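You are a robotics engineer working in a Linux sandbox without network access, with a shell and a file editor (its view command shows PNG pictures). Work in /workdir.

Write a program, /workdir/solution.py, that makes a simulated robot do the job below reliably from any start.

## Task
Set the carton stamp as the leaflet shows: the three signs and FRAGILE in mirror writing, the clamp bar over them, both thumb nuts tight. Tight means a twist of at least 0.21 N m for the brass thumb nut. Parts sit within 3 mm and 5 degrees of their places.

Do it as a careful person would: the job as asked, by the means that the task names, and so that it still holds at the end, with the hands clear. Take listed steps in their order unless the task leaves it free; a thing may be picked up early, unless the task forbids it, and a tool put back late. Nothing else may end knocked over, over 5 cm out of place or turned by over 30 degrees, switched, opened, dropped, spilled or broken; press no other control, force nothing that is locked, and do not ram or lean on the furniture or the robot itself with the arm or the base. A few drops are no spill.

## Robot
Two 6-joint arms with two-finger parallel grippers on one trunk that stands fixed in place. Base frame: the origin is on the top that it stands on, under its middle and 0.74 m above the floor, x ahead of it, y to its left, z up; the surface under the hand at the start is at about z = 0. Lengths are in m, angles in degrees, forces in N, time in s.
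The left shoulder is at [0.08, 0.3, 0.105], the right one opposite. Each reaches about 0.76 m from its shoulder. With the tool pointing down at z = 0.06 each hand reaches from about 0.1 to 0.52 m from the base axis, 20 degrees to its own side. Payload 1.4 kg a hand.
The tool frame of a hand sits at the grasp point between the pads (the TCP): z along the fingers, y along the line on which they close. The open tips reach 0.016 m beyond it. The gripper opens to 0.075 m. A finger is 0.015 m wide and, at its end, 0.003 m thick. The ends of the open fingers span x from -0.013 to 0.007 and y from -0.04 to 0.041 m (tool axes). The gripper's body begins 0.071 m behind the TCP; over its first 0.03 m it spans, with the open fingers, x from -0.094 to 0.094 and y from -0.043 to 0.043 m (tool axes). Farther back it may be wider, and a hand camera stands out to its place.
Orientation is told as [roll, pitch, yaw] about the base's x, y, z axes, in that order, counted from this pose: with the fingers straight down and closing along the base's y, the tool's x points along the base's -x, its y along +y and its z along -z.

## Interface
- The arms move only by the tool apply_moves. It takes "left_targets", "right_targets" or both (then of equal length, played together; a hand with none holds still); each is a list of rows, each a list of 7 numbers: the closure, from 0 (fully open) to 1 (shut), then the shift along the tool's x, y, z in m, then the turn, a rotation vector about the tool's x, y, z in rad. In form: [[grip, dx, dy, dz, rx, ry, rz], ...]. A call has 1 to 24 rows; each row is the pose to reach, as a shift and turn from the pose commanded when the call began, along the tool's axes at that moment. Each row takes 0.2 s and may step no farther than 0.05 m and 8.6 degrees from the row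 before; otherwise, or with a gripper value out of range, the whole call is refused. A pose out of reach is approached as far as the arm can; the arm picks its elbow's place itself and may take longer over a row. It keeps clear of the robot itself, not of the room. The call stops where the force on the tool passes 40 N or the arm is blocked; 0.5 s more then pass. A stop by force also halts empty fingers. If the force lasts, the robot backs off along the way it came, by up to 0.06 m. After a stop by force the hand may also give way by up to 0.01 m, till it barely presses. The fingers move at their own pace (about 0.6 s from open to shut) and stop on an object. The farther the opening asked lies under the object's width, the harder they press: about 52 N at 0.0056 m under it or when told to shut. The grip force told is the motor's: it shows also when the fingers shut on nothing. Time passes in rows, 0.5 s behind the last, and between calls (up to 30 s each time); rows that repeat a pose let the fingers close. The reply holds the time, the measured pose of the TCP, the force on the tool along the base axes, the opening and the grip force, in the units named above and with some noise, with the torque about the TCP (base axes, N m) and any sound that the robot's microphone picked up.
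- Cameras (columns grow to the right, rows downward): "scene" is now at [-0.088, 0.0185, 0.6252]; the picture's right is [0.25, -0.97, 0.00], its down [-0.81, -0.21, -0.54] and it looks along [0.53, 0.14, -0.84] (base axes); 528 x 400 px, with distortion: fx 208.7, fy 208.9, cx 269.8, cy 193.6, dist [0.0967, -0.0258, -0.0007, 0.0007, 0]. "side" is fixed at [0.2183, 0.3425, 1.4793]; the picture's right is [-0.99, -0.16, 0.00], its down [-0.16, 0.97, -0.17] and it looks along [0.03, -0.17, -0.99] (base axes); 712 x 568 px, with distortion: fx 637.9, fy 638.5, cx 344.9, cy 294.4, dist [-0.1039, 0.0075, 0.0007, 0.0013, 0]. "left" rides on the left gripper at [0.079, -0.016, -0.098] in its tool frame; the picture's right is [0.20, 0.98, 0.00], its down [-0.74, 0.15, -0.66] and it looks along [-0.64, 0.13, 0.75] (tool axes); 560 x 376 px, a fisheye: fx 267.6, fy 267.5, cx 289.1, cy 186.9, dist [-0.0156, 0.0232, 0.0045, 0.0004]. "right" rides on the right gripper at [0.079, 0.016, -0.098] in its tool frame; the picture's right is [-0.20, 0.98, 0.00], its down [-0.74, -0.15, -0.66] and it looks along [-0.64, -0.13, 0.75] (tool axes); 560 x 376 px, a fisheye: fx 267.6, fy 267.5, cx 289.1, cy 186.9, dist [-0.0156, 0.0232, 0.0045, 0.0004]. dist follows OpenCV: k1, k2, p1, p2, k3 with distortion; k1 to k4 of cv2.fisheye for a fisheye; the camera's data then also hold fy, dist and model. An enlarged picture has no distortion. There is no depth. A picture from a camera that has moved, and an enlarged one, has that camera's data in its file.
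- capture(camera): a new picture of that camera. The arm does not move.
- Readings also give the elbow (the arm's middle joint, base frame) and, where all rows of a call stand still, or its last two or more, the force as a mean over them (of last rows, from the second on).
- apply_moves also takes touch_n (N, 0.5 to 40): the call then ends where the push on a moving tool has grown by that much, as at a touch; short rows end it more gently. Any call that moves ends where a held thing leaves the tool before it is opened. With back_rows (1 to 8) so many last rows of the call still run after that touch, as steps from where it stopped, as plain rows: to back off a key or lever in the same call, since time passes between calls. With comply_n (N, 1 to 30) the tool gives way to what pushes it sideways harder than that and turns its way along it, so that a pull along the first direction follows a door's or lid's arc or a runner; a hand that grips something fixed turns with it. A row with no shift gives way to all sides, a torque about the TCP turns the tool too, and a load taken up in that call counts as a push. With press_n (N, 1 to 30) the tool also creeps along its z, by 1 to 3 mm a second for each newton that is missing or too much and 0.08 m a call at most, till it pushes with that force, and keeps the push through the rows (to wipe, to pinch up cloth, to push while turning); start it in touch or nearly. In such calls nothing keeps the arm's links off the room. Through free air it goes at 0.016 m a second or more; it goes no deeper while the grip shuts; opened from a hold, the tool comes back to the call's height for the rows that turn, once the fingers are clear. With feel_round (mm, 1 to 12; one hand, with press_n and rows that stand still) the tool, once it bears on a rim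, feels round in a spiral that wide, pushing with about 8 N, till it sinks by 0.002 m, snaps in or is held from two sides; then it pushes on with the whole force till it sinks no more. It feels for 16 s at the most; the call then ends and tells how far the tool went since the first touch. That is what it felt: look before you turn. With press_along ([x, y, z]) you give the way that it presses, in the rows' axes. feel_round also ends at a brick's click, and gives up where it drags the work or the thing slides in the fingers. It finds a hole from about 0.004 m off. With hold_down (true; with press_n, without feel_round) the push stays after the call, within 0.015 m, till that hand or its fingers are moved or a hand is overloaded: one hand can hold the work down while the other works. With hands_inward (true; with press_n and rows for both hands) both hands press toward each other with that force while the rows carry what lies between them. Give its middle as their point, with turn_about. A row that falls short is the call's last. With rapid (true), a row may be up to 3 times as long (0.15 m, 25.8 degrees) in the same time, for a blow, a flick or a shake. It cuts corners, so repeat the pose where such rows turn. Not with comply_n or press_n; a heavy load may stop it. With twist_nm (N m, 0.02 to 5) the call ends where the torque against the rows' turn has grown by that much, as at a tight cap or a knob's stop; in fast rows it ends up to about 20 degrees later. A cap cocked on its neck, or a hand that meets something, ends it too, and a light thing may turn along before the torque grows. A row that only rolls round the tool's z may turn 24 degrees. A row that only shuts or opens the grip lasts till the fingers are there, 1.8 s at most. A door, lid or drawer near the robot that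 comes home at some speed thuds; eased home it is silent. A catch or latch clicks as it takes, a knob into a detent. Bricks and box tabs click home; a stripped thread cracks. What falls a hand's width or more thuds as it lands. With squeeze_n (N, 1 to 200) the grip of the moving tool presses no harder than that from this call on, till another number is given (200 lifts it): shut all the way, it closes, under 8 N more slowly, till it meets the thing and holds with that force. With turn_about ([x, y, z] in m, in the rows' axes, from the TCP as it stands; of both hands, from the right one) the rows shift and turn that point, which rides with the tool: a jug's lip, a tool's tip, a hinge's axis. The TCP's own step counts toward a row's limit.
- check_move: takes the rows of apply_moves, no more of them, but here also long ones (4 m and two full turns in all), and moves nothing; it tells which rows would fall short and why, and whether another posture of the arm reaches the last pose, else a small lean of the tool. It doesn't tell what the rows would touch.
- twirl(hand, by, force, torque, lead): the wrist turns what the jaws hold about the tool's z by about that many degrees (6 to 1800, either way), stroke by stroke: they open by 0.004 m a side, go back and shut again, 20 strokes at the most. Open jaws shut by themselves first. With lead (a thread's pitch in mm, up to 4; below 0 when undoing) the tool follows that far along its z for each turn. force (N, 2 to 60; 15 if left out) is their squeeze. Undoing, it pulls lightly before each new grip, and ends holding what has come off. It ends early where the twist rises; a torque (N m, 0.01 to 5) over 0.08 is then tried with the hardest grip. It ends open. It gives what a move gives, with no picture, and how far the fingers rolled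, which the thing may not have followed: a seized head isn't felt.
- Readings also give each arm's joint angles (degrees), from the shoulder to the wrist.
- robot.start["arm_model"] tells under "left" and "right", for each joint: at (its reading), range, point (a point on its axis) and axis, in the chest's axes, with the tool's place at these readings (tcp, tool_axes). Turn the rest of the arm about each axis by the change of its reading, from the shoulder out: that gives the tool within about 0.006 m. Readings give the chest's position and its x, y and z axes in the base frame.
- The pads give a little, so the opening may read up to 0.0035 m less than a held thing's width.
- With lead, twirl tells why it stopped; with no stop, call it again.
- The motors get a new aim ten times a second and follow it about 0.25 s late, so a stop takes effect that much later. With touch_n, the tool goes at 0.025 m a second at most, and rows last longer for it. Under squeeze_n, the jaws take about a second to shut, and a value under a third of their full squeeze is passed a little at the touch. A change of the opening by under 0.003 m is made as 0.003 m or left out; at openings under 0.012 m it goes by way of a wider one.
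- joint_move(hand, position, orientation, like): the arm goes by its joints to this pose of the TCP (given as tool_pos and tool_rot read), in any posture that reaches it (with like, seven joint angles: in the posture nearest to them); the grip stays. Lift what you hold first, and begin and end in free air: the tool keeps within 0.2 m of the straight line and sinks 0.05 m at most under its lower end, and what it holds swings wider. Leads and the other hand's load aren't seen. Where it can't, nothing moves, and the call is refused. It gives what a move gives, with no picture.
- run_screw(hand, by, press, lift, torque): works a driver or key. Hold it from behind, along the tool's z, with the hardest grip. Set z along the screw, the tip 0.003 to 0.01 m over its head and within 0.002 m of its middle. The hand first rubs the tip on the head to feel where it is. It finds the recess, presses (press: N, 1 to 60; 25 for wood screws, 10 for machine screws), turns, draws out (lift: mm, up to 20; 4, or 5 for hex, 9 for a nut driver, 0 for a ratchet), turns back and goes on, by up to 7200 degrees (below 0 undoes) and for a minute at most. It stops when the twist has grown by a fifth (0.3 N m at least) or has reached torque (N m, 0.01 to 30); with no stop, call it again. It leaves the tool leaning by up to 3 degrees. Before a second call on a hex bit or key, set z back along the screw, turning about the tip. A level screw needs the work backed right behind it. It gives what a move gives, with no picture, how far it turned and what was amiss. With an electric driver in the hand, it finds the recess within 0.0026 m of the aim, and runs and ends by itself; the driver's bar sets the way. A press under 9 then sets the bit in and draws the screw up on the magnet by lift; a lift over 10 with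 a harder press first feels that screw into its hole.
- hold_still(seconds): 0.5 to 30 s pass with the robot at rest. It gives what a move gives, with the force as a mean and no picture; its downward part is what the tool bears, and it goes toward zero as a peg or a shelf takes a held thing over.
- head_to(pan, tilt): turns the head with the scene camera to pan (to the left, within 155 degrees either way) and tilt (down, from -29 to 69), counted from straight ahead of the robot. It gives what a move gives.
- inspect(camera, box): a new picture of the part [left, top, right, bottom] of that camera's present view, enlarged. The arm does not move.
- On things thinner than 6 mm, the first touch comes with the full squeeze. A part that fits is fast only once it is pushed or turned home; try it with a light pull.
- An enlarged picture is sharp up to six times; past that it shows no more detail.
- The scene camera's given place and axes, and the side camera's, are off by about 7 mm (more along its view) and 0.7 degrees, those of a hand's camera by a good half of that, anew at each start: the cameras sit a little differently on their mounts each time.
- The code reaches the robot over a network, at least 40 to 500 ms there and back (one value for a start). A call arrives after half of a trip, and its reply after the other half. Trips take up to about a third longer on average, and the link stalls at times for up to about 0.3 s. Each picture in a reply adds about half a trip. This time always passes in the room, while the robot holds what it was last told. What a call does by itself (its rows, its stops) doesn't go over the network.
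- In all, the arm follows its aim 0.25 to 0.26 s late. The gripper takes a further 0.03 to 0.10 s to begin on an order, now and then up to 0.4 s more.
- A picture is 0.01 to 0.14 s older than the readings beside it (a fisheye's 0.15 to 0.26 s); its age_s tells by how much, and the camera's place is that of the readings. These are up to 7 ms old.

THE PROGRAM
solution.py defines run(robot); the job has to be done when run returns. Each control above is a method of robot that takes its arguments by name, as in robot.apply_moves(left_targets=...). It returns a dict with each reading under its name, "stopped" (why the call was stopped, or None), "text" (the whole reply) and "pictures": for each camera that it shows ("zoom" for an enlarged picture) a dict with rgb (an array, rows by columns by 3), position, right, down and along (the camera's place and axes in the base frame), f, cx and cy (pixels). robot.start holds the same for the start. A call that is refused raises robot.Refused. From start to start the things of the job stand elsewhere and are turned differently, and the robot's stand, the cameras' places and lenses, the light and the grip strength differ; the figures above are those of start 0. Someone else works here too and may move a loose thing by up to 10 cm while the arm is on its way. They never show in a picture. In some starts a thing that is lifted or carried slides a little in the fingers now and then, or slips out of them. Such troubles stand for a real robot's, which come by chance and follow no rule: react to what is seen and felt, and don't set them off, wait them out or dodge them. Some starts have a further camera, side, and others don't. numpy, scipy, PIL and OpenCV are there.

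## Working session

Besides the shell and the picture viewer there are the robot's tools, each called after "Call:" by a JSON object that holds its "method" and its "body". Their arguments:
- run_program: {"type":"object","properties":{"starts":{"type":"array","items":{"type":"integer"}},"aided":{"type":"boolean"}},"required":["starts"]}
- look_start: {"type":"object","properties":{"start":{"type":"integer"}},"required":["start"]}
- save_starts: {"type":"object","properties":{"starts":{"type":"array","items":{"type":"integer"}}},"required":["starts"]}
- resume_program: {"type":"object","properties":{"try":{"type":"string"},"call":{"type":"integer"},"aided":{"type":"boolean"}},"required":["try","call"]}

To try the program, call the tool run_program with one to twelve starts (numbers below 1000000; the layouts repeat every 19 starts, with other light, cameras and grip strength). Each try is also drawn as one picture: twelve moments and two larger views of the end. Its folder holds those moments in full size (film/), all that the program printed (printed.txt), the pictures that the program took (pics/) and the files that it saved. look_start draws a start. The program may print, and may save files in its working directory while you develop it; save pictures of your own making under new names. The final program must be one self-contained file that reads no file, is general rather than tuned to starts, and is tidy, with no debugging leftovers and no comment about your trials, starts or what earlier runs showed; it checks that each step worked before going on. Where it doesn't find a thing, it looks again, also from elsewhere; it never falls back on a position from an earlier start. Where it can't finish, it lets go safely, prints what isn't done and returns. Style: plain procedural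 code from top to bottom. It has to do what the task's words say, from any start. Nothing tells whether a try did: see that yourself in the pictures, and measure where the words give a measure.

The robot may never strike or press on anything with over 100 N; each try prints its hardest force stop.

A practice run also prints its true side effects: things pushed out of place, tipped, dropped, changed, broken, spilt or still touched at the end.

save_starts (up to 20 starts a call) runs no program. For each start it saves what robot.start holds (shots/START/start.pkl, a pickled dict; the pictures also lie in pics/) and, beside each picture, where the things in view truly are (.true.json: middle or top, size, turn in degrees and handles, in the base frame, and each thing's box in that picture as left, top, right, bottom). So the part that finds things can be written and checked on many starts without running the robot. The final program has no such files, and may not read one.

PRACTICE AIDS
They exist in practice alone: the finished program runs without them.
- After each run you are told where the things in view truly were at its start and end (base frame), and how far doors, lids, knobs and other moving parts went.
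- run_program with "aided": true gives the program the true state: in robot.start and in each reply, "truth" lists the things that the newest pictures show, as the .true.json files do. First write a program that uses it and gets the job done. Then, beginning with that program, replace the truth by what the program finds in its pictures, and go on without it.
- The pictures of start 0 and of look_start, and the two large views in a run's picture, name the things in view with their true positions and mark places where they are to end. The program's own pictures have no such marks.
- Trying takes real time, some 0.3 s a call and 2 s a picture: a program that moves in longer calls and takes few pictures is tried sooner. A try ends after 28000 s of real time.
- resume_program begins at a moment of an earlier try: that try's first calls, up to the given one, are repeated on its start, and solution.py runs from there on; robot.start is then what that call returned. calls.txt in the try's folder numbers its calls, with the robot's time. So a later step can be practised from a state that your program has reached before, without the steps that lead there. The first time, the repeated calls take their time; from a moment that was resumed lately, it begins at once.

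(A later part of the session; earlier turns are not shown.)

```bash
cd /workdir && cat src/p1_head.py src/p2_math.py src/p3_shapes.py src/p4_models.py
```

```text
"""Sets the carton stamp: three signs, FRAGILE, the clamp bar and two thumb nuts.

The head camera finds the parts. Each arm measures its own errors against the type chase, and
every grasp and every insertion is aimed with the hand camera by fitting the part's known shape
to the edges in the picture. Lengths are in m and angles in degrees unless said otherwise.
"""
import functools
import itertools
import math

import cv2
import numpy as np
from numpy.linalg import inv, norm
from scipy.ndimage import gaussian_filter
from scipy.optimize import least_squares
from scipy.spatial import ConvexHull
from scipy.spatial.transform import Rotation

MM = 0.001

# ---------------------------------------------------------------- poses and cameras


def turn(axis, degrees):
    """Rotation matrix about the axis "x", "y" or "z"."""
    return cv2.Rodrigues(np.eye(3)["xyz".index(axis)] * np.radians(degrees))[0]


def pose(position=(0, 0, 0), rotation=np.eye(3)):
    frame = np.eye(4)
    frame[:3, :3] = rotation
    frame[:3, 3] = position
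    return frame


def flat_pose(x, y, yaw=0.0, z=0.0):
    return pose((x, y, z), turn("z", yaw))


def yaw_of(frame):
    return np.degrees(np.arctan2(frame[1, 0] - frame[0, 1], frame[0, 0] + frame[1, 1]))


def tilt_of(frame):
    return np.degrees(np.arccos(np.clip(frame[2, 2], -1, 1)))


def wrap(degrees, period=360):
    return (degrees + period / 2) % period - period / 2


def raised(frame, height):
    return pose((0, 0, height)) @ frame


def from_vector(vector):
    """Pose from a shift and a rotation vector in rad."""
    return pose(vector[:3], cv2.Rodrigues(np.array(vector[3:], float))[0])


def to_vector(frame):
    return np.r_[frame[:3, 3], Rotation.from_matrix(frame[:3, :3]).as_rotvec()]


def place(frame, points):
    return np.asarray(points) @ frame[:3, :3].T + frame[:3, 3]


def unit(vectors):
    return vectors / (norm(vectors, axis=-1, keepdims=True) + 1e-12)


def camera_pose(picture):
    """The camera's pose in the base frame as the robot tells it."""
    axes = np.array([picture["right"], picture["down"], picture["along"]]).T
    return pose(picture["position"], Rotation.from_matrix(axes).as_matrix())


def project(picture, points):
    """Pixels of points that are given in the camera's frame."""
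    x, y, z = points[..., 0], points[..., 1], points[..., 2]
    if picture.get("model") == "fisheye":
        k = picture["dist"]
        radius = np.hypot(x, y) + 1e-12
        angle = np.arctan2(radius, z)
        a2 = angle * angle
        scale = angle * (1 + a2 * (k[0] + a2 * (k[1] + a2 * (k[2] + a2 * k[3])))) / radius
        a, b = x * scale, y * scale
    else:
        a, b = x / np.maximum(z, 1e-4), y / np.maximum(z, 1e-4)
        if picture.get("model") == "radial":
            k = picture["dist"]
            r2 = np.minimum(a * a + b * b, 3.5)
            scale = 1 + r2 * (k[0] + r2 * (k[1] + r2 * k[4]))
            a, b = (a * scale + 2 * k[2] * a * b + k[3] * (r2 + 2 * a * a),
                    b * scale + k[2] * (r2 + 2 * b * b) + 2 * k[3] * a * b)
    return np.stack([picture["f"] * a + picture["cx"],
                     picture.get("fy", picture["f"]) * b + picture["cy"]], -1)


def in_picture(picture, pixels, border=3):
    height, width = picture["rgb"].shape[:2]
    u, v = pixels[..., 0], pixels[..., 1]
    inside = (u > border) & (v > border) & (u < width - 1 - border) & (v < height - 1 - border)
    if picture.get("model") == "fisheye":
        inside &= np.hypot(u - picture["cx"], v - picture["cy"]) < 1.04 * picture["f"]
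    return inside


def smoothed(picture):
    if "smooth" not in picture:
        sigma = 0.7 if "model" in picture else 1.0
        picture["smooth"] = cv2.GaussianBlur(picture["rgb"].astype(np.float32), (0, 0), sigma)
    return picture["smooth"]


def sample(image, pixels):
    pixels = np.clip(pixels, -10, 10000).astype(np.float32)
    return cv2.remap(image, pixels[..., 0], pixels[..., 1], cv2.INTER_LINEAR,
                     borderMode=cv2.BORDER_REPLICATE)


# ---------------------------------------------------------------- fitting shapes to edges
# An edge point is a row: place (3), tangent (3), outward direction (3), the mix of red, green
# and blue that grows outward across the edge (3; zeros for any change), and a weight.

ANY = (0, 0, 0)
BRIGHTER = (0.2, 0.4, 0.4)
DARKER = (-0.33, -0.33, -0.33)
LESS_RED = (-0.3, 1.0, 0.0)
LESS_YELLOW = (-1.2, 0.0, 1.4)


def line_edges(start, end, outward, colour, step, trim=0.0, weight=1.0):
    start, end = np.array(start, float), np.array(end, float)
    length = norm(end - start)
    count = max(round((length - 2 * trim) / step), 1)
    along = trim + (np.arange(count) + 0.5) / count * (length - 2 * trim)
    tangent = (end - start) / length
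    rest = np.r_[tangent, outward, colour, weight]
    return np.c_[start + along[:, None] * tangent, np.tile(rest, (count, 1))]


def rectangle_edges(centre, half_x, half_y, colour, step, trim, weight=1.0):
    x, y = np.array([half_x, 0, 0]), np.array([0, half_y, 0])
    return np.vstack([line_edges(centre + out - side, centre + out + side, unit(out), colour, step,
                                 trim, weight) for out, side in ((x, y), (-x, y), (y, x), (-y, x))])


def circle_edges(centre, radius, colour, count, weight=1.0):
    angles = np.arange(count) * 2 * np.pi / count
    outward = np.c_[np.cos(angles), np.sin(angles), 0 * angles]
    tangent = np.c_[-outward[:, 1], outward[:, 0], 0 * angles]
    rest = np.tile(np.r_[colour, weight], (count, 1))
    return np.c_[centre + radius * outward, tangent, outward, rest]


def box_edges(half, low, high, rounding, eye, colour, step, creases=False, weight=1.0):
    """The outline of a box with rounded edges as seen from eye, on request with its creases."""
    middle = np.array([0, 0, (low + high) / 2])
    core = np.r_[half, (high - low) / 2] - rounding
    found = []
    for a, b, c in ((0, 1, 2), (1, 0, 2), (2, 0, 1)):
        for sign_b, sign_c in itertools.product((-1, 1), repeat=2):
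            tangent, face_b, face_c = np.eye(3)[a], np.eye(3)[b] * sign_b, np.eye(3)[c] * sign_c
            centre = middle + face_b * core[b] + face_c * core[c]
            facing = [(eye - centre) @ face > 0 for face in (face_b, face_c)]
            if facing[0] != facing[1]:
                bulge = unit(np.cross(tangent, eye - centre))
                bulge *= np.sign(bulge @ (face_b + face_c))
                outward, mix = bulge, colour
            elif facing[0] and creases:
                bulge, outward, mix = unit(face_b + face_c), face_b - face_c, ANY
            else:
                continue
            centre = centre + bulge * rounding
            found.append(line_edges(centre - tangent * core[a], centre + tangent * core[a], outward,
                                    mix, step, 0.5 * MM, weight))
    return np.vstack(found)


def outline_edges(corners, eye, colour, step, trim=0.0, weight=1.0):
    """The outline of a convex solid as seen from eye."""
    hull = ConvexHull(corners)
    facing = hull.equations @ np.r_[eye, 1] > 0
    found = [np.zeros((0, 13))]
    for face, side in zip(*np.nonzero(facing[:, None] & ~facing[hull.neighbors])):
        start, end = corners[np.delete(hull.simplices[face], side)]
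        outward = unit(np.cross(end - start, eye - start))
        outward *= np.sign(outward @ (start - corners.mean(0)))
        found.append(line_edges(start, end, outward, colour, step, trim, weight))
    return np.vstack(found)


def moved_edges(frame, edges):
    rotation = frame[:3, :3].T
    return np.c_[place(frame, edges[:, :3]), edges[:, 3:6] @ rotation, edges[:, 6:9] @ rotation,
                 edges[:, 9:]]


def box_corners(low, high):
    return np.array(list(itertools.product(*zip(low, high))), float)


def hidden(points, eye, solids):
    """Which points lie behind or in one of the convex solids, each given by its corners."""
    behind = np.zeros(len(points), bool)
    for corners in solids:
        planes = ConvexHull(corners).equations
        start = points @ planes[:, :3].T + planes[:, 3]
        rate = (eye - points) @ planes[:, :3].T
        meet = -start / np.where(abs(rate) < 1e-12, 1e-12, rate)
        enter = np.where(rate < 0, meet, 0).max(1)
        leave = np.where(rate >= 0, meet, 1).min(1)
        behind |= np.maximum(enter, 0) < np.minimum(leave, 1)
    return behind


def edge_pixels(picture, edges):
    """Pixels, tangents and outward normals of edges that are given in the camera's frame."""
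    pixels = project(picture, edges[:, :3])
    tangents = unit(project(picture, edges[:, :3] + 1e-4 * edges[:, 3:6]) - pixels)
    outward = project(picture, edges[:, :3] + 1e-4 * edges[:, 6:9]) - pixels
    normals = np.c_[tangents[:, 1], -tangents[:, 0]]
    normals[(normals * outward).sum(1) < 0] *= -1
    return pixels, tangents, normals


def edge_strength(change, level, colour):
    """Relative change of colour per pixel, of the kind that each edge point expects."""
    wanted = (change * colour).sum(-1)
    return np.where(colour.any(-1), wanted, norm(change, axis=-1) * 0.58) / (level + 12)


def fit_shape(picture, shape, start, spread, reaches, solids=(), pivot=None, guess=None, faint=0.06):
    """Fits a shape to the edges in a picture.

    shape(eye) gives the edge points seen from eye. start is the expected pose in the camera's
    frame and spread its uncertainty (3 shifts in m, 3 turns in degrees) about the pivot frame.
    Each of reaches is one search across the edges, in pixels. solids hide what lies behind them.
    The result holds the pose, the share of the edge points that were met, and their number.
    """
    pivot = start if pivot is None else pivot
    local = inv(pivot) @ start
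    spread = np.maximum(np.r_[spread[:3], np.radians(spread[3:])], 1e-6)
    state = np.zeros(6) if guess is None else to_vector(inv(pivot) @ guess @ inv(local))
    image = smoothed(picture)
    result = dict(pose=start, share=0.0, met=0.0)
    for reach in reaches:
        frame = pivot @ from_vector(state) @ local
        edges = shape(inv(frame)[:3, 3])
        seen = moved_edges(frame, edges)
        usable = in_picture(picture, project(picture, seen[:, :3]))
        usable &= ~hidden(seen[:, :3], np.zeros(3), solids)
        if usable.sum() < 8:
            return result
        edges, seen = edges[usable], seen[usable]
        pixels, tangents, normals = edge_pixels(picture, seen)
        offsets = np.arange(-reach - 1.5, reach + 1.6, 0.5)
        across = pixels[:, None] + offsets[:, None] * normals[:, None]
        profile = sum(sample(image, across + k * tangents[:, None]) for k in range(-2, 3)) / 5
        level = profile[:, 2:-2].mean(-1)
        strength = edge_strength((profile[:, 4:] - profile[:, :-4]) / 2, level, edges[:, None, 9:12])
        slope = strength * (level + 12)
        before, here, after = slope[:, :-2], slope[:, 1:-1], slope[:, 2:]
        peaks = (here >= before) & (here > after) & (here > 0)
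        places = offsets[3:-3] + 0.25 * (before - after) / np.minimum(before - 2 * here + after, -1e-6)
        quality = np.where(peaks, np.tanh(strength[:, 1:-1] / faint) ** 2, 0)
        points, index = place(local, edges[:, :3]), np.arange(len(edges))
        finest = max(0.6, 0.17 * MM * picture["f"] / norm(frame[:3, 3]))
        for width in np.maximum(reach * np.array([0.6, 0.4, 0.3, 0.25]), finest):
            shifts = [((project(picture, place(pivot @ from_vector(state + nudge), points)) - pixels)
                       * normals).sum(1) for nudge in np.r_[np.zeros((1, 6)), 1e-5 * np.eye(6)]]
            jacobian = (np.array(shifts[1:]) - shifts[0]).T / 1e-5
            misses = places - shifts[0][:, None]
            matches = quality * np.exp(-0.5 * (misses / width) ** 2)
            best = matches.argmax(1)
            miss, match = misses[index, best], matches[index, best]
            weights = match * edges[:, 12] / max(width, 1.0) ** 2 / 2
            information = jacobian.T @ (jacobian * weights[:, None]) + np.diag(spread ** -2)
            state = state + np.linalg.solve(information, jacobian.T @ (weights * miss) - state / spread ** 2)
        met = match @ edges[:, 12]
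        result = dict(pose=pivot @ from_vector(state) @ local, share=met / edges[:, 12].sum(), met=met,
                      edges=edges, match=match, miss=miss, information=information)
    return result


def likely_turns(picture, edges, reach, count):
    """The turns of the camera that best lay edges (in its frame) on the picture's edges."""
    pixels, _, normals = edge_pixels(picture, edges)
    image = cv2.GaussianBlur(smoothed(picture), (0, 0), 1.3)
    rows, columns = np.indices(image.shape[:2])
    valid = in_picture(picture, np.dstack([columns, rows]))[..., None]
    level = image.mean(-1, keepdims=True) + 12
    border = ((2 * reach + 2,) * 2,) * 2 + ((0, 0),)
    by_u, by_v = (np.pad(cv2.Sobel(image, cv2.CV_32F, *order) / 8 * valid / level, border)
                  for order in ((1, 0), (0, 1)))
    size = 2 * reach + 1
    votes = np.zeros((size, size), np.float32)
    near = ((pixels > -reach) & (pixels < np.array(image.shape[1::-1]) + reach)).all(1)
    for (u, v), normal, edge in zip(np.round(pixels[near]).astype(int) + reach + 2,
                                    normals[near].astype(np.float32), edges[near].astype(np.float32)):
        change = by_u[v:v + size, u:u + size] * normal[0] + by_v[v:v + size, u:u + size] * normal[1]
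        strength = change @ edge[9:12] if edge[9:12].any() else abs(change[..., 1])
        votes += edge[12] * np.clip(strength, -0.025, 0.05)
    turns = []
    for _ in range(count):
        v, u = np.unravel_index(votes.argmax(), votes.shape)
        cv2.circle(votes, (int(u), int(v)), 6, -1e9, -1)
        turns.append(from_vector(np.array([0, 0, 0, reach - v, u - reach, 0]) / picture["f"]))
    return turns

# ---------------------------------------------------------------- the parts

# Outlines of the red faces in mm (right, up) as seen from above; holes run clockwise.
GLYPHS = {
    "F": [[(6.4, 9.15), (-6.6, 9.15), (-6.6, 5.9), (3.6, 5.9), (3.6, 1.6), (-4.5, 1.6), (-4.5, -1.6),
           (3.6, -1.6), (3.6, -9.15), (6.4, -9.15)]],
    "R": [[(6.6, 9.15), (-0.5, 9.15), (-2.6, 8.9), (-4.7, 7.9), (-6.2, 6.4), (-6.9, 4.4), (-6.8, 2.5),
           (-6.2, 0.7), (-4.8, -0.8), (-3, -1.8), (-7.1, -7.8), (-4.7, -9.5), (0.3, -2.2), (3.75, -2.2),
           (3.75, -9.15), (6.6, -9.15)],
          [(3.75, 1.1), (-0.3, 1.1), (-2.6, 1.6), (-4, 2.6), (-4, 4.3), (-2.6, 5.5), (-0.3, 5.9), (3.75, 5.9)]],
    "A": [[(1.65, 9.1), (-1.65, 9.1), (-7.35, -8.4), (-4.65, -9.25), (-3.05, -4.75), (3.05, -4.75),
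           (4.65, -9.25), (7.35, -8.4)],
          [(1.9, -1.3), (-1.9, -1.3), (0, 4.6)]],
    "G": [[(-5.9, 5.9), (-3.9, 3.7), (-1.8, 5.4), (0.1, 6), (1.8, 5.6), (3.4, 3.9), (4.3, 1.2), (4.3, -1.3),
           (3.4, -3.8), (1.8, -5.5), (0.1, -6), (-1.7, -5.4), (-3.1, -4), (-4, -2.1), (-0.2, -2), (-0.2, 1.2),
           (-6.9, 1.2), (-6.8, -3.1), (-5.8, -5.4), (-4.1, -7.5), (-2.1, -8.7), (0.1, -9.1), (2.2, -8.7),
           (4.3, -7.5), (6, -5.4), (7.1, -2.9), (7.4, 0), (7.1, 2.8), (6, 5.5), (4.3, 7.6), (2.2, 8.8),
           (0, 9.2), (-2, 8.9), (-3.9, 7.8)]],
    "I": [[(4, 9.15), (-4, 9.15), (-4, 5.9), (-1.45, 5.9), (-1.45, -5.9), (-4, -5.9), (-4, -9.15), (4, -9.15),
           (4, -5.9), (1.45, -5.9), (1.45, 5.9), (4, 5.9)]],
    "L": [[(6.4, 9.15), (3.55, 9.15), (3.55, -5.9), (-6.7, -5.9), (-6.7, -9.15), (6.4, -9.15)]],
    "E": [[(6.45, 9.15), (-6.7, 9.15), (-6.7, 5.9), (3.6, 5.9), (3.6, 1.6), (-4.5, 1.6), (-4.5, -1.6),
           (3.6, -1.6), (3.6, -5.9), (-6.7, -5.9), (-6.7, -9.15), (6.45, -9.15)]],
    "K": [[(6.1, 9.15), (3.25, 9.15), (3.25, 2.1), (-5.5, 9.4), (-7.6, 6.9), (0.2, 0), (-7.6, -6.9),
           (-5.5, -9.4), (3.25, -2.1), (3.25, -9.15), (6.1, -9.15)]],
    "P": [[(6.5, 9.15), (-1.1, 9.15), (-3.2, 8.8), (-5.2, 7.8), (-6.6, 6.2), (-7.3, 4.3), (-7.3, 2.6),
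           (-6.6, 0.8), (-5.1, -0.8), (-3.2, -1.8), (-1.1, -2.2), (3.65, -2.2), (3.65, -9.15), (6.5, -9.15)],
          [(3.65, 1.1), (-1, 1.1), (-3, 1.6), (-4.4, 2.7), (-4.4, 4.2), (-3, 5.4), (-1, 5.9), (3.65, 5.9)]],
    "glass": [[(8, 14.9), (-8, 14.9), (-8, 6.4), (-7.6, 3.2), (-6.15, 0.3), (-4, -1.7), (-1.5, -2.7),
               (-1.5, -11.2), (-7.6, -14.9), (7.6, -14.9), (1.5, -11.2), (1.5, -2.7), (4, -1.7), (6.15, 0.3),
               (7.6, 3.2), (8, 6.4)]],
    "umbrella": [[(15, 2.1), (14.25, 5.8), (12.1, 9), (8.9, 11.6), (5, 13.2), (1.25, 13.8), (1.15, 15.7),
                  (0, 16.4), (-1.15, 15.7), (-1.25, 13.8), (-5, 13.2), (-8.9, 11.6), (-12.1, 9), (-14.25, 5.8),
                  (-15, 2.1), (-1.25, 2.1), (-1.25, -10.2), (-0.7, -12.5), (1.4, -14.4), (3.8, -15),
                  (6.2, -14.2), (8, -12.3), (8.4, -9.7), (7.2, -8.4), (5.9, -9.3), (5.4, -11.4), (3.8, -12.2),
                  (1.8, -11.5), (1.25, -10), (1.25, 2.1)]],
    "arrows": [[(-7.5, 14.8), (-13.4, 4.1), (-9.7, 4.1), (-9.7, -8.9), (-5.3, -8.9), (-5.3, 4.1), (-1.6, 4.1)],
               [(7.5, 14.8), (1.6, 4.1), (5.3, 4.1), (5.3, -8.9), (9.7, -8.9), (9.7, 4.1), (13.4, 4.1)],
               [(14, -11.7), (-14, -11.7), (-14, -14.9), (14, -14.9)]],
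}
SIGNS = ("glass", "umbrella", "arrows")
WORD = "FRAGILE"

# A block's frame: x toward the top of its glyph, y to the left, z up from its sole.
SHOULDER_Z, FACE_Z, GLYPH_Z, FOOT_ROUND = 9.5 * MM, 25 * MM, 28 * MM, 1.5 * MM

# The chase's frame: x from the letters toward the signs, y to the left, z up from its sole.
CHASE_HALF, PLATE_Z, FLOOR_Z, STUD_Z = np.array([59, 150]) * MM, 14 * MM, 5 * MM, 31 * MM
POCKETS = {name: flat_pose(26.05 * MM, (1 - i) * 58 * MM, 0, FLOOR_Z) for i, name in enumerate(SIGNS)}
POCKETS.update({name: flat_pose(-33.07 * MM, (i - 3) * 25.4 * MM, 0, FLOOR_Z)
                for i, name in enumerate(WORD)})
STUDS = np.array([(-7, 128.5, 0), (-7, -128.5, 0)]) * MM

# The bar's frame: y along it, z up from its sole. The nut's frame: z up from its sole.
BAR_HALF, BAR_Z, KNOB_RADIUS, KNOB_Z = np.array([14, 143]) * MM, 6 * MM, 8 * MM, 17 * MM
NUT_RADIUS, NUT_Z = 14 * MM, 11 * MM
NUTS = ("first nut", "second nut")
# The bar's place on the chase, and a nut's height where its thread starts and where it is home.
BAR_SEAT, NUT_START_Z, NUT_SEAT_Z = pose(STUDS.mean(0) + (0, 0, PLATE_Z)), 27.5 * MM, PLATE_Z + BAR_Z

# Sections of a finger in the tool frame, in mm: z, least x, greatest x, thickness.
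FINGER = ((15.7, -4.4, 6.5, 2.9), (-10, -30, 6.5, 7.4), (-58, -85, 9, 27))
TIPS = np.array([1, 0, 16]) * MM
# ---------------------------------------------------------------- the parts' edges


def block_size(name):
    """Half the length and width of the block's foot, and half the length of its top."""
    return np.array((22, 20, 18) if name in SIGNS else (15, 11, 11)) * MM


def glyph_loops(name):
    return [np.array([(up, -right) for right, up in loop]) * MM for loop in GLYPHS[name]]


def glyph_covers(name, points):
    """Which points of the block's xy plane lie on the glyph."""
    inside = np.zeros(len(points), bool)
    x, y = points[:, :1], points[:, 1:2]
    for loop in glyph_loops(name):
        (x0, y0), (x1, y1) = loop.T, np.roll(loop, -1, 0).T
        crossing = ((y0 > y) != (y1 > y)) & (x < x0 + (y - y0) * (x1 - x0) / (y1 - y0 + 1e-12))
        inside ^= crossing.sum(1) % 2 == 1
    return inside


def behind_glyph(name, points, eye):
    covered = np.zeros(len(points), bool)
    for z in np.linspace(FACE_Z, GLYPH_Z, 4) if eye[2] > GLYPH_Z else ():
        share = (z - points[:, 2:]) / (eye[2] - points[:, 2:])
        covered |= glyph_covers(name, points + share * (eye - points))
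    return covered


def block_solids(name, swell=0.0):
    """The block's foot and its top."""
    half_x, half_y, top_x = block_size(name) + swell
    return [box_corners((-half_x, -half_y, -swell), (half_x, half_y, SHOULDER_Z + swell)),
            box_corners((-top_x, -half_y, SHOULDER_Z - 2 * MM), (top_x, half_y, FACE_Z + swell))]


def block_edges(name, eye, body=1.0):
    """The outline of the raised glyph and, with the weight body, the edges of the wood."""
    half_x, half_y, top_x = block_size(name)
    step = 1.5 * MM if name in SIGNS else 1.0 * MM
    found = []
    for loop in glyph_loops(name):
        for start, end in zip(loop, np.roll(loop, -1, 0)):
            outward = unit(np.array([end[1] - start[1], start[0] - end[0], 0]))
            z = FACE_Z if (eye[:2] - start) @ outward[:2] > 0 else GLYPH_Z
            found.append(line_edges((*start, z), (*end, z), outward, LESS_RED, step, 0.25 * MM))
    edges = np.vstack(found)
    edges = edges[~behind_glyph(name, edges[:, :3] + 0.5 * MM * edges[:, 6:9], eye) & (eye[2] > GLYPH_Z)]
    if not body:
        return edges
    foot = box_edges((half_x, half_y), 0, SHOULDER_Z, FOOT_ROUND, eye, LESS_YELLOW, step, eye[2] < FACE_Z, body)
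    top = box_edges((top_x, half_y), 0, FACE_Z, 0.3 * MM, eye, LESS_YELLOW, step, True, body)
    foot_solid, top_solid = block_solids(name, 0.3 * MM)
    wood = np.vstack([foot[~hidden(foot[:, :3], eye, [top_solid])], top[~hidden(top[:, :3], eye, [foot_solid])]])
    return np.vstack([edges, wood[~behind_glyph(name, wood[:, :3], eye)]])


def prism(radius, low, high, count, centre=(0, 0, 0)):
    angles = (np.arange(count) + 0.5) * 2 * np.pi / count
    return centre + np.array([(radius * np.cos(a), radius * np.sin(a), z)
                              for a in angles for z in (low, high)])


def part_box(name):
    """The lowest and the highest corner of the box round a part."""
    if name in GLYPHS:
        half, height = block_size(name)[:2], GLYPH_Z
    else:
        half, height = {"bar": (BAR_HALF, BAR_Z), "chase": (CHASE_HALF, PLATE_Z)}.get(
            name, (np.full(2, NUT_RADIUS), NUT_Z))
    return np.r_[-half, 0], np.r_[half, height]


def part_solids(name):
    """Convex solids that together cover a part, the lowest first."""
    if name in NUTS:
        return [prism(NUT_RADIUS, 0, NUT_Z, 12)]
    if name in GLYPHS:
        outline = np.vstack(glyph_loops(name))
        return block_solids(name) + [box_corners((*outline.min(0), FACE_Z), (*outline.max(0), GLYPH_Z))]
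    knob = [prism(KNOB_RADIUS, BAR_Z, KNOB_Z, 12)] if name == "bar" else []
    return [box_corners(*part_box(name))] + knob


def part_middle(name):
    return np.mean(part_box(name), 0)


@functools.cache
def part_corners(name):
    return np.vstack(part_solids(name))


def lowest(name, frame):
    """The height of a part's lowest point."""
    return place(frame, part_corners(name))[:, 2].min()


def nearest_alike(name, frame, other):
    """Of the poses in which a part looks the same as at frame, the one that is turned most like other."""
    period = 30 if name in NUTS else 180 if name in ("I", "bar") or tilt_of(frame) > 60 else 360
    flips = [pose(), pose((0, 0, NUT_Z), turn("x", 180))][:1 + (name in NUTS)]
    return max((frame @ flip @ flat_pose(0, 0, yaw) for flip in flips for yaw in range(0, 360, period)),
               key=lambda each: (each * other)[:3, :3].sum())


def nut_edges(eye):
    outline = outline_edges(prism(NUT_RADIUS, 0, NUT_Z, 12), eye, LESS_YELLOW, MM, 0.3 * MM)
    holes = [circle_edges((0, 0, z), 4.3 * MM, ANY, 24) for z in (0, NUT_Z) if (eye[2] - z) * (z - MM) > 0]
    return np.vstack([outline, *holes])


def bar_edges(eye):
    knob = prism(KNOB_RADIUS, BAR_Z, KNOB_Z - 0.5 * MM, 24)
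    flat = box_edges(BAR_HALF, 0, BAR_Z, 0, eye, ANY, 4 * MM, True, 0.6)
    holes = [circle_edges((0, y, BAR_Z), 4.75 * MM, ANY, 24) for y in STUDS[:, 1]]
    return np.vstack([flat[~hidden(flat[:, :3], eye, [knob])], *holes,
                      outline_edges(knob, eye, BRIGHTER, MM)])


def chase_edges(eye, filled=(), covers=()):
    """The rims of the empty pockets, the plate's edges and the glyphs that are set."""
    top = np.array([0, 0, PLATE_Z])
    found = [rectangle_edges(top, *CHASE_HALF, ANY, 4 * MM, 8 * MM, 0.6)]
    solids = [prism(5 * MM, PLATE_Z, STUD_Z, 6, stud) for stud in STUDS] + list(covers)
    for name, pocket in POCKETS.items():
        half_x, half_y, top_x = block_size(name)
        if name in filled:
            glyph = moved_edges(pocket, block_edges(name, place(inv(pocket), eye), 0))[::2]
            glyph[:, 12] = 0.4
            found.append(glyph)
            solids.append(place(pocket, box_corners((-top_x - MM, -half_y - MM, 0),
                                                    (top_x + MM, half_y + MM, FACE_Z - 0.1 * MM))))
        else:
            found.append(rectangle_edges(np.r_[pocket[:2, 3], PLATE_Z], half_x + 0.25 * MM,
                                         half_y + 0.25 * MM, BRIGHTER, 3 * MM, 1.5 * MM))
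    edges = np.vstack(found)
    return edges[~hidden(edges[:, :3], eye, solids)]


def part_edges(name, eye):
    if name in GLYPHS:
        return block_edges(name, eye)
    return bar_edges(eye) if name == "bar" else nut_edges(eye)


def finger_corners(opening, sections, swell=0.0):
    """Both fingers in the tool frame, from sections (z, least x, greatest x, thickness) in mm."""
    corners = np.array([(x, y, z + swell) for z, low, high, thickness in sections
                        for x in (low - swell, high + swell) for y in (0.3 - swell, thickness + swell)])
    return [(corners * MM + (0, opening / 2, 0)) * (1, sign, 1) for sign in (1, -1)]


def fingertip_edges(opening, eye):
    edges = np.vstack([outline_edges(corners, eye, BRIGHTER, 0.7 * MM, 0.3 * MM)
                       for corners in finger_corners(opening, FINGER[:2])])
    return edges[edges[:, 2] > -7 * MM]


def hand_solids(opening):
    """What the hand hides from its own camera, in the tool frame."""
    body = box_corners((-0.1, -0.09, -0.1), (0.022, 0.09, -0.056))
    return (finger_corners(opening, FINGER[:2], 0.7) + finger_corners(opening, FINGER[1:], 1.5) + [body])
```

```bash
cd /workdir && cat src/p5_arm.py src/p6_find.py
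```

```text
# ---------------------------------------------------------------- the arms
# A "read" pose is one as the motors tell it and as the rows command it. All other poses are true
# ones, in a frame in which the table top is z = 0. Each arm's measured errors link the two.

DOWN = np.diag([-1.0, 1.0, -1.0])
WRIST = np.array([-0.044, 0, -0.1663])
LINKS = np.array([0.264, 0.25225, 0.074])
ELBOW_BEND = 13.76
JOINT_LOW = np.array([-148, -88, 2, -88, 2, -118])
JOINT_HIGH = np.array([173, 118, 175, 88, 178, 118])
# By friction a joint stays put within SLACK of its aim, and it ends a slow move LAG behind it.
SLACK = np.array([0.5, 1.3, 1.3, 0.9, 0.7, 0.85])
LAG = np.array([0.25, 0.65, 0.5, 0.47, 0.32, 0.35])
SINKING = np.array([1, 1, 1, -1, 1, 1])
FULL_OPENING = 0.075
# The expected size of an arm's errors: its stand (6), joint zeros (6), sag (3), camera mount (6).
ERROR_SIZES = np.r_[[10 * MM] * 3, np.radians([1, 1, 1.5]), [1, 1.5, 2, 2.5, 2.5, 2.5], [0.7, 0.7, 1],
                    [0.3 * MM, 0.3 * MM, 0.5 * MM], np.radians([0.3] * 3)]


def shoulder(arm):
    return np.array([0.06, 0.3 * arm["side"], 0.105])


def link_angles(joints):
    return np.radians(np.cumsum(joints[1:4]) - (0, ELBOW_BEND, 0))


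def tool_pose(arm, joints):
    side, angles = arm["side"], link_angles(joints)
    swing = turn("z", -side * joints[0])
    wrist = shoulder(arm) + swing @ (0.02 + LINKS @ np.sin(angles), 0, LINKS @ np.cos(angles))
    rotation = (swing @ turn("y", sum(joints[1:4]) - 180) @ turn("x", side * (joints[4] - 90))
                @ turn("z", side * joints[5]) @ DOWN)
    return pose(wrist - rotation @ WRIST, rotation)


def joint_angles(arm, tool):
    """The joint angles for a pose; one that is too far away gives an elbow beyond its limit."""
    side = arm["side"]
    x, y, z = place(tool, WRIST) - shoulder(arm)
    swing = math.degrees(math.atan2(y, x))
    hand = turn("z", -swing) @ tool[:3, :3] @ DOWN
    pitch = math.atan2(hand[0, 2], hand[2, 2])
    out, up = math.hypot(x, y) - 0.02 + LINKS[2] * math.sin(pitch), z + LINKS[2] * math.cos(pitch)
    cosine = (out * out + up * up - LINKS[0] ** 2 - LINKS[1] ** 2) / (2 * LINKS[0] * LINKS[1])
    bend = math.acos(max(cosine, -1)) if cosine < 1 else -1.0
    upper = math.atan2(out, up) - math.atan2(LINKS[1] * math.sin(bend), LINKS[0] + LINKS[1] * cosine)
    upper, elbow = math.degrees(upper), math.degrees(bend) + ELBOW_BEND
    return np.array([-side * swing, upper, elbow, math.degrees(pitch) + 180 - upper - elbow,
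                     90 - side * math.degrees(math.asin(hand[1, 2])),
                     side * math.degrees(math.atan2(hand[1, 0], hand[1, 1]))])


def joint_errors(errors, joints):
    upper, fore, hand = np.sin(link_angles(joints))
    return errors[6:12] + np.r_[0, errors[12:15] * (upper + 0.6 * fore, fore, hand), 0, 0]


def true_tool(arm, joints, errors=None):
    errors = arm["errors"] if errors is None else errors
    return from_vector(errors[:6]) @ tool_pose(arm, joints + joint_errors(errors, joints))


def joints_for(arm, tool):
    """The joint readings at which the tool truly has this pose."""
    joints = joint_angles(arm, arm["from_world"] @ tool)
    return joints - joint_errors(arm["errors"], joints - arm["errors"][6:12])


def joint_room(arm, tool):
    """How far the joints are from their limits, and the elbow from straight, in degrees."""
    joints = joints_for(arm, tool)
    return min((joints - JOINT_LOW).min(), (JOINT_HIGH - joints).min(), joints[2] - 30)


def take_reading(arm, reply):
    angles = reply[arm["name"] + "_tool_rot"]
    rotation = Rotation.from_euler("xyz", angles, degrees=True).as_matrix() @ DOWN
    arm["read"] = pose(reply[arm["name"] + "_tool_pos"], rotation)
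    arm["width"] = reply[arm["name"] + "_grip_width"]
    arm["reply"] = reply


def where(arm):
    """The true pose of the tool."""
    return true_tool(arm, joint_angles(arm, arm["read"]))


def aimed(arm):
    """The true pose that the tool is told to have."""
    return true_tool(arm, joint_angles(arm, arm["aim"]))


def rows_for(arm, path):
    back = inv(arm["aim"])
    closure = float(np.clip(1 - arm["opening"] / FULL_OPENING, 0, 1))
    steps = np.array([to_vector(back @ tool_pose(arm, joints)) for joints in path])
    for before, after in zip(steps[:, 3:], steps[1:, 3:]):
        if norm(after - before) > np.pi:
            after -= 2 * np.pi * unit(after)
    return {arm["name"] + "_targets": [[closure, *step] for step in steps.tolist()]}


def play(arm, path, **options):
    """Runs through a list of joint angles, one row each. Tells whether it got to the end."""
    for first in range(0, len(path), 24):
        rows = path[first:first + 24]
        reply = arm["robot"].apply_moves(**rows_for(arm, rows), **options)
        take_reading(arm, reply)
        arm["aim"] = tool_pose(arm, rows[-1])
        if reply["stopped"] or "short" in reply["text"]:
            arm["aim"], arm["adrift"] = arm["read"], True
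            return False
    return True


def set_aim(arm):
    """Makes the robot's commanded pose a known one again after a stop. Only in free air."""
    angles = Rotation.from_matrix(arm["aim"][:3, :3] @ DOWN).as_euler("xyz", degrees=True)
    posture = np.insert(joint_angles(arm, arm["aim"]), 2, 0)
    try:
        take_reading(arm, arm["robot"].joint_move(
            hand=arm["name"], position=arm["aim"][:3, 3].tolist(), orientation=angles.tolist(),
            like=posture.tolist()))
        arm["adrift"] = False
    except arm["robot"].Refused:
        arm["aim"] = arm["read"]


def paced(arm, waypoints, stride=0.035, least=1):
    """Rows through joint waypoints that begin and end gently; stride is the longest step."""
    waypoints = np.clip(waypoints, JOINT_LOW + 0.5, JOINT_HIGH - 0.5)
    waypoints = np.vstack([np.linspace(start, end, int(abs(end - start).max() / 4) + 2)
                           for start, end in zip(waypoints, waypoints[1:])])
    tools = [tool_pose(arm, joints) for joints in waypoints]
    steps = [to_vector(inv(before) @ after) for before, after in zip(tools, tools[1:])]
    way = np.r_[0, np.cumsum([max(norm(step[:3]) / stride, np.degrees(norm(step[3:])) / 7.5, 1e-6)
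                              for step in steps])]
    count = max(math.ceil(way[-1]) + 2, least)
    speeds = np.minimum(np.minimum(np.arange(1, count + 1), np.arange(count, 0, -1)) / 3, 1)
    while speeds.sum() < way[-1]:
        speeds = np.insert(speeds, len(speeds) // 2, 1)
    marks = np.cumsum(speeds) / speeds.sum() * way[-1]
    return list(np.array([np.interp(marks, way, column) for column in np.transpose(waypoints)]).T)


def straight(arm, start, end, count=5):
    """Joint waypoints along the straight line between two true poses."""
    step = to_vector(inv(start) @ end)
    return [joints_for(arm, start @ from_vector(step * share)) for share in np.linspace(0, 1, count)]


def set_grip(arm, opening, **options):
    arm["opening"] = opening
    return play(arm, [joint_angles(arm, arm["aim"])] * 2, **options)
# ---------------------------------------------------------------- finding the parts in a picture
# Each picture carries "eye", the camera's true pose, "covers", the solids that hide things from
# it (in its frame), and "doubt", how far off the eye may be in m and in degrees.

PATCH = 56
TABLE_CENTRE, TABLE_HALF = np.array([0.3, 0.0]), np.array([0.3, 0.76])


def top_view(picture, centre, half, height, step):
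    """The picture laid onto a level plane (x down the rows, y along them), and where it is valid."""
    xs, ys = (c + np.arange(-round(h / step), round(h / step) + 1) * step for c, h in zip(centre, half))
    points = np.dstack([*np.meshgrid(xs, ys, indexing="ij"), np.full((len(xs), len(ys)), height)])
    seen = place(inv(picture["eye"]), points)
    pixels = project(picture, seen)
    free = np.ones(picture["rgb"].shape[:2], np.uint8)
    for corners in picture["covers"]:
        cv2.fillConvexPoly(free, cv2.convexHull(np.int32(project(picture, corners))), 0)
    valid = in_picture(picture, pixels) & (seen[..., 2] > 0.02) & (sample(free, pixels) > 0)
    return sample(smoothed(picture), pixels) + 3, valid, points[..., :2]


def redness(colours):
    return np.clip((0.74 - colours[..., 1] / colours[..., 0]) / 0.3, 0, 1)


def yellowness(colours):
    return np.clip((0.7 - colours[..., 2] / colours[..., 1]) / 0.16, 0, 1) * (1 - redness(colours))


def blobs(strength, valid, points, least_area, widest):
    """The middles of the patches of a top view in mm steps that could be a part in full view."""
    mask = np.uint8((strength > 0.5) & valid)
    joined = cv2.morphologyEx(mask, cv2.MORPH_CLOSE, np.ones((5, 5), np.uint8))
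    count, labels, stats, _ = cv2.connectedComponentsWithStats(joined)
    inner = cv2.erode(np.uint8(valid), np.ones((9, 9), np.uint8), borderValue=0)
    return [points[(labels == k) & (mask > 0)].mean(0) for k in range(1, count)
            if stats[k, 4] >= least_area and stats[k, 2:4].max() <= widest and inner[labels == k].all()]


@functools.cache
def glyph_templates():
    """Every glyph at every turn, drawn about its middle: (name, yaw, middle) and the drawings."""
    labels, drawings = [], []
    for name, yaw in itertools.product(GLYPHS, range(0, 360, 6)):
        loops = [loop @ turn("z", yaw)[:2, :2].T for loop in glyph_loops(name)]
        moments = [cv2.moments(np.float32(loop / MM)) for loop in loops]
        middle = sum(np.array([m["m10"], m["m01"]]) for m in moments) / sum(m["m00"] for m in moments) * MM
        drawing = np.zeros((4 * PATCH + 4,) * 2, np.float32)
        cv2.fillPoly(drawing, [np.int32(((loop - middle)[:, ::-1] / MM * 4 + 2 * PATCH + 1.5) * 16)
                               for loop in loops], 1.0, shift=4)
        labels.append((name, yaw, middle))
        drawings.append(cv2.resize(drawing, (PATCH + 1,) * 2, interpolation=cv2.INTER_AREA))
    return labels, np.array(drawings)


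def read_glyph(picture, centre):
    """The block whose glyph best matches the red patch at centre: its name, pose and the match."""
    colours, valid, _ = top_view(picture, centre, [PATCH / 2 * MM] * 2, (FACE_Z + GLYPH_Z) / 2, MM)
    labels, drawings = glyph_templates()
    eye = picture["eye"][:3, 3]
    smear = np.int32(np.round((centre - eye[:2]) / (eye[2] - FACE_Z) * 1.3))
    drawings = np.maximum(drawings, np.maximum(np.roll(drawings, smear, (1, 2)), np.roll(drawings, -smear, (1, 2))))
    drawings = unit(gaussian_filter(drawings, (0, 0.7, 0.7)).reshape(len(labels), -1))
    near = np.hypot(*(np.indices(valid.shape) - PATCH / 2)) < 24
    patch = redness(colours) * valid * near
    shifts = list(itertools.product(range(-2, 3), repeat=2))
    matches = drawings @ unit(np.array([np.roll(patch, shift, (0, 1)).ravel() for shift in shifts])).T
    best, shift = np.unravel_index(matches.argmax(), matches.shape)
    name, yaw, middle = labels[best]
    return name, flat_pose(*(centre - middle - np.array(shifts[shift]) * MM), yaw), matches.max()


def fit_lying(picture, shape, guess, slack, turn_slack, loose=False):
    """Fits a shape that lies flat or, with loose, nearly so. The result's pose is in the table's frame."""
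    shift, tilt = picture["doubt"]
    start = inv(picture["eye"]) @ guess
    reach = float(np.clip(slack * picture["f"] / norm(start[:3, 3]), 3, 25))
    spread = [slack + shift] * 2 + ([0.01, 8, 8] if loose else [shift, tilt, tilt]) + [turn_slack]
    result = fit_shape(picture, shape, start, spread, [reach, reach / 2 + 1, reach / 4 + 1.5, 2],
                       picture["covers"])
    result["pose"] = picture["eye"] @ result["pose"]
    return result


def fit_part(picture, name, guess, slack=2 * MM, turn_slack=6):
    return fit_lying(picture, functools.partial(part_edges, name), guess, slack, turn_slack)


def merit(result):
    return result["met"] * result["share"]


def best_fit(results):
    return max(results, key=merit)


def cheapest(entry):
    return entry[0]


def flattened(frame):
    return flat_pose(*frame[:2, 3], yaw_of(frame))


def red_patches(picture, centre, half):
    colours, valid, points = top_view(picture, centre, half, (FACE_Z + GLYPH_Z) / 2, MM)
    return blobs(redness(colours), valid, points, 45, 48)


def yellow_patches(picture, centre, half):
    colours, valid, points = top_view(picture, centre, half, 0.7 * NUT_Z, MM)
    return blobs(yellowness(colours), valid, points, 250, 52)


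def block_at(picture, centre):
    """The name and pose of the upright block whose glyph is the red patch at centre, or None."""
    name, frame, match = read_glyph(picture, centre)
    if match < 0.87 or "joints" in picture and fit_part(picture, name, frame, 3 * MM)["share"] < 0.33:
        return None
    return name, frame


def glyph_agrees(picture, name, frame):
    """Whether the red on a block at frame is this glyph the right way round, or is rightly out of sight."""
    to_camera = inv(picture["eye"]) @ frame
    eye, (_, half_y, top_x) = inv(to_camera)[:3, 3], block_size(name) - MM
    facing = unit(eye - (0, 0, FACE_Z))[2] > 0.4
    heights = [FACE_Z] if facing else np.arange(3, 22, 3) * MM
    points = np.array(list(itertools.product(np.linspace(-top_x, top_x, 40), np.linspace(-half_y, half_y, 40), heights)))
    seen = place(to_camera, points)
    visible = ~hidden(seen, np.zeros(3), picture["covers"])
    red = (redness(sample(smoothed(picture), project(picture, seen)[None])[0] + 3) > 0.5) & visible
    if not facing:
        print("   red", red.mean().round(2))  # DEV
        return red.mean() < 0.05

    def overlap(glyph, sign):
        expected = behind_glyph(glyph, points * (sign, sign, 1), eye * (sign, sign, 1)) & visible
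        return (expected & red).sum() / max((expected | red).sum(), 1)

    print("   glyph", name, round(overlap(name, 1), 2), max((round(overlap(g, s), 2), g, s) for g in GLYPHS for s in (1, -1) if g != name or s < 0))  # DEV
    return overlap(name, 1) > max(0.55, *(overlap(glyph, sign) - 0.02 for glyph in GLYPHS for sign in (1, -1)))


def nut_at(picture, centre):
    """The pose of the nut that lies flat at centre, or None."""
    best = best_fit(fit_part(picture, NUTS[0], flat_pose(*centre, yaw), 3 * MM, 10) for yaw in (0, 15))
    return best["pose"] if best["share"] > 0.5 and best["met"] > 45 else None


def darkness(pictures, centre, half, height):
    """A top view in mm steps of how much darker small spots are than what is round them."""
    total, cover = 0, 0
    for picture in pictures:
        colours, valid, points = top_view(picture, centre, half, height, MM)
        grey = colours.mean(-1)
        around = cv2.morphologyEx(grey, cv2.MORPH_CLOSE, np.ones((27, 27), np.uint8))
        total, cover = total + (1 - grey / around) * valid, cover + valid
    return np.float32(np.where(cover > 0, total / np.maximum(cover, 1), 0)), cover > 0, points


def spots(dark, inner, outer):
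    """How well each place of a top view is a dark disc in a bright ring."""
    ring = outer * np.array([(np.cos(a), np.sin(a)) for a in np.arange(8) * np.pi / 4])
    around = [np.roll(cv2.blur(dark, (3, 3)), np.int32(np.round(shift)), (0, 1)) for shift in ring]
    return cv2.blur(dark, (inner, inner)) - np.sort(around, 0)[-3]


def likely_bars(pictures, centre, half, height, count):
    """The flat poses at which the bar's black knob and its two holes best match the pictures."""
    knobs = spots(darkness(pictures, centre, half, height + 12 * MM)[0], 9, 14)
    dark, valid, points = darkness(pictures, centre, half, height + BAR_Z)
    holes = np.where(valid, cv2.dilate(spots(dark, 5, 9), np.ones((7, 7), np.uint8)), 0.15).astype(np.float32)
    yaws, found = np.arange(-90, 90, 0.5), []
    arms = np.array([turn("z", yaw)[1::-1, 1] * STUDS[0, 1] / MM for yaw in yaws])
    for _ in range(40):
        row, column = np.unravel_index(knobs.argmax(), knobs.shape)
        ends = cv2.remap(holes, *np.float32([(column, row) + arms, (column, row) - arms]).T, cv2.INTER_LINEAR,
                         borderValue=0.15)
        scores = gaussian_filter(ends.min(1) + 0.3 * ends.max(1), 1.5)
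        found.append((-scores.max() * knobs[row, column], flat_pose(*points[row, column], yaws[scores.argmax()], height)))
        cv2.circle(knobs, (int(column), int(row)), 10, -1, -1)
    return [frame for _, frame in sorted(found, key=cheapest)[:count]]


def fit_bar(picture, guess):
    return best_fit(fit_lying(picture, bar_edges, guess @ pose((across * MM, 0, 0)), 3 * MM, 2, guess[2, 3] > 5 * MM)
                    for across in (-3, 0, 3))


def is_bar(result):
    print("   bar", round(float(result["share"]), 2), round(result["met"]), (result["pose"][:3, 3] * 1e3).round(), round(tilt_of(result["pose"])))  # DEV
    return result["share"] > 0.38 and result["met"] > 70


def bar_in(picture, centre):
    """The pose of the bar if it lies near centre in a hand camera's picture, or None."""
    results = []
    for height in (0, PLATE_Z, FLOOR_Z + GLYPH_Z):
        results += [fit_bar(picture, guess) for guess in likely_bars([picture], centre, (0.25, 0.25), height, 4)]
        if best_fit(results)["share"] > 0.55:
            break
    return best_fit(results)["pose"] if is_bar(best_fit(results)) else None


def likely_places(pictures, edges, centre, half, height, yaws, count):
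    """The flat poses at which a shape's edges best follow the edges in the pictures."""
    step = 2 * MM
    field, cover = 0, 0
    for picture in pictures:
        colours, valid, points = top_view(picture, centre, half, height, step / 2)
        colours = cv2.GaussianBlur(np.log(colours + 10), (0, 0), 1.0)
        slope = cv2.Sobel(colours, cv2.CV_32F, 0, 1) + 1j * cv2.Sobel(colours, cv2.CV_32F, 1, 0)
        doubled = (slope * slope).mean(-1)
        valid = cv2.erode(np.uint8(valid), np.ones((7, 7), np.uint8))
        field, cover = field + doubled / (abs(doubled) + 0.04) * valid, cover + valid
    field = gaussian_filter(field / np.maximum(cover, 1), 1.5)[::2, ::2]
    points = points[::2, ::2]
    size = round(norm(edges[:, :2], axis=1).max() / step) + 1
    votes = []
    for yaw in yaws:
        turned = moved_edges(flat_pose(0, 0, yaw), edges)
        kernel = np.zeros((2 * size + 1,) * 2, complex)
        np.add.at(kernel, tuple(np.int32(np.round(turned[:, :2] / step) + size).T),
                  (turned[:, 6] + 1j * turned[:, 7]) ** 2 * turned[:, 12])
        votes.append(sum(cv2.filter2D(np.float32(part(field)), -1, np.float32(part(kernel)),
                                      borderType=cv2.BORDER_CONSTANT) for part in (np.real, np.imag)))
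    best_yaw, votes = np.argmax(votes, 0), np.max(votes, 0)
    places = []
    for _ in range(count):
        row, column = np.unravel_index(votes.argmax(), votes.shape)
        cv2.circle(votes, (int(column), int(row)), 6, -1e9, -1)
        places.append(flat_pose(*points[row, column], yaws[best_yaw[row, column]]))
    return places
```

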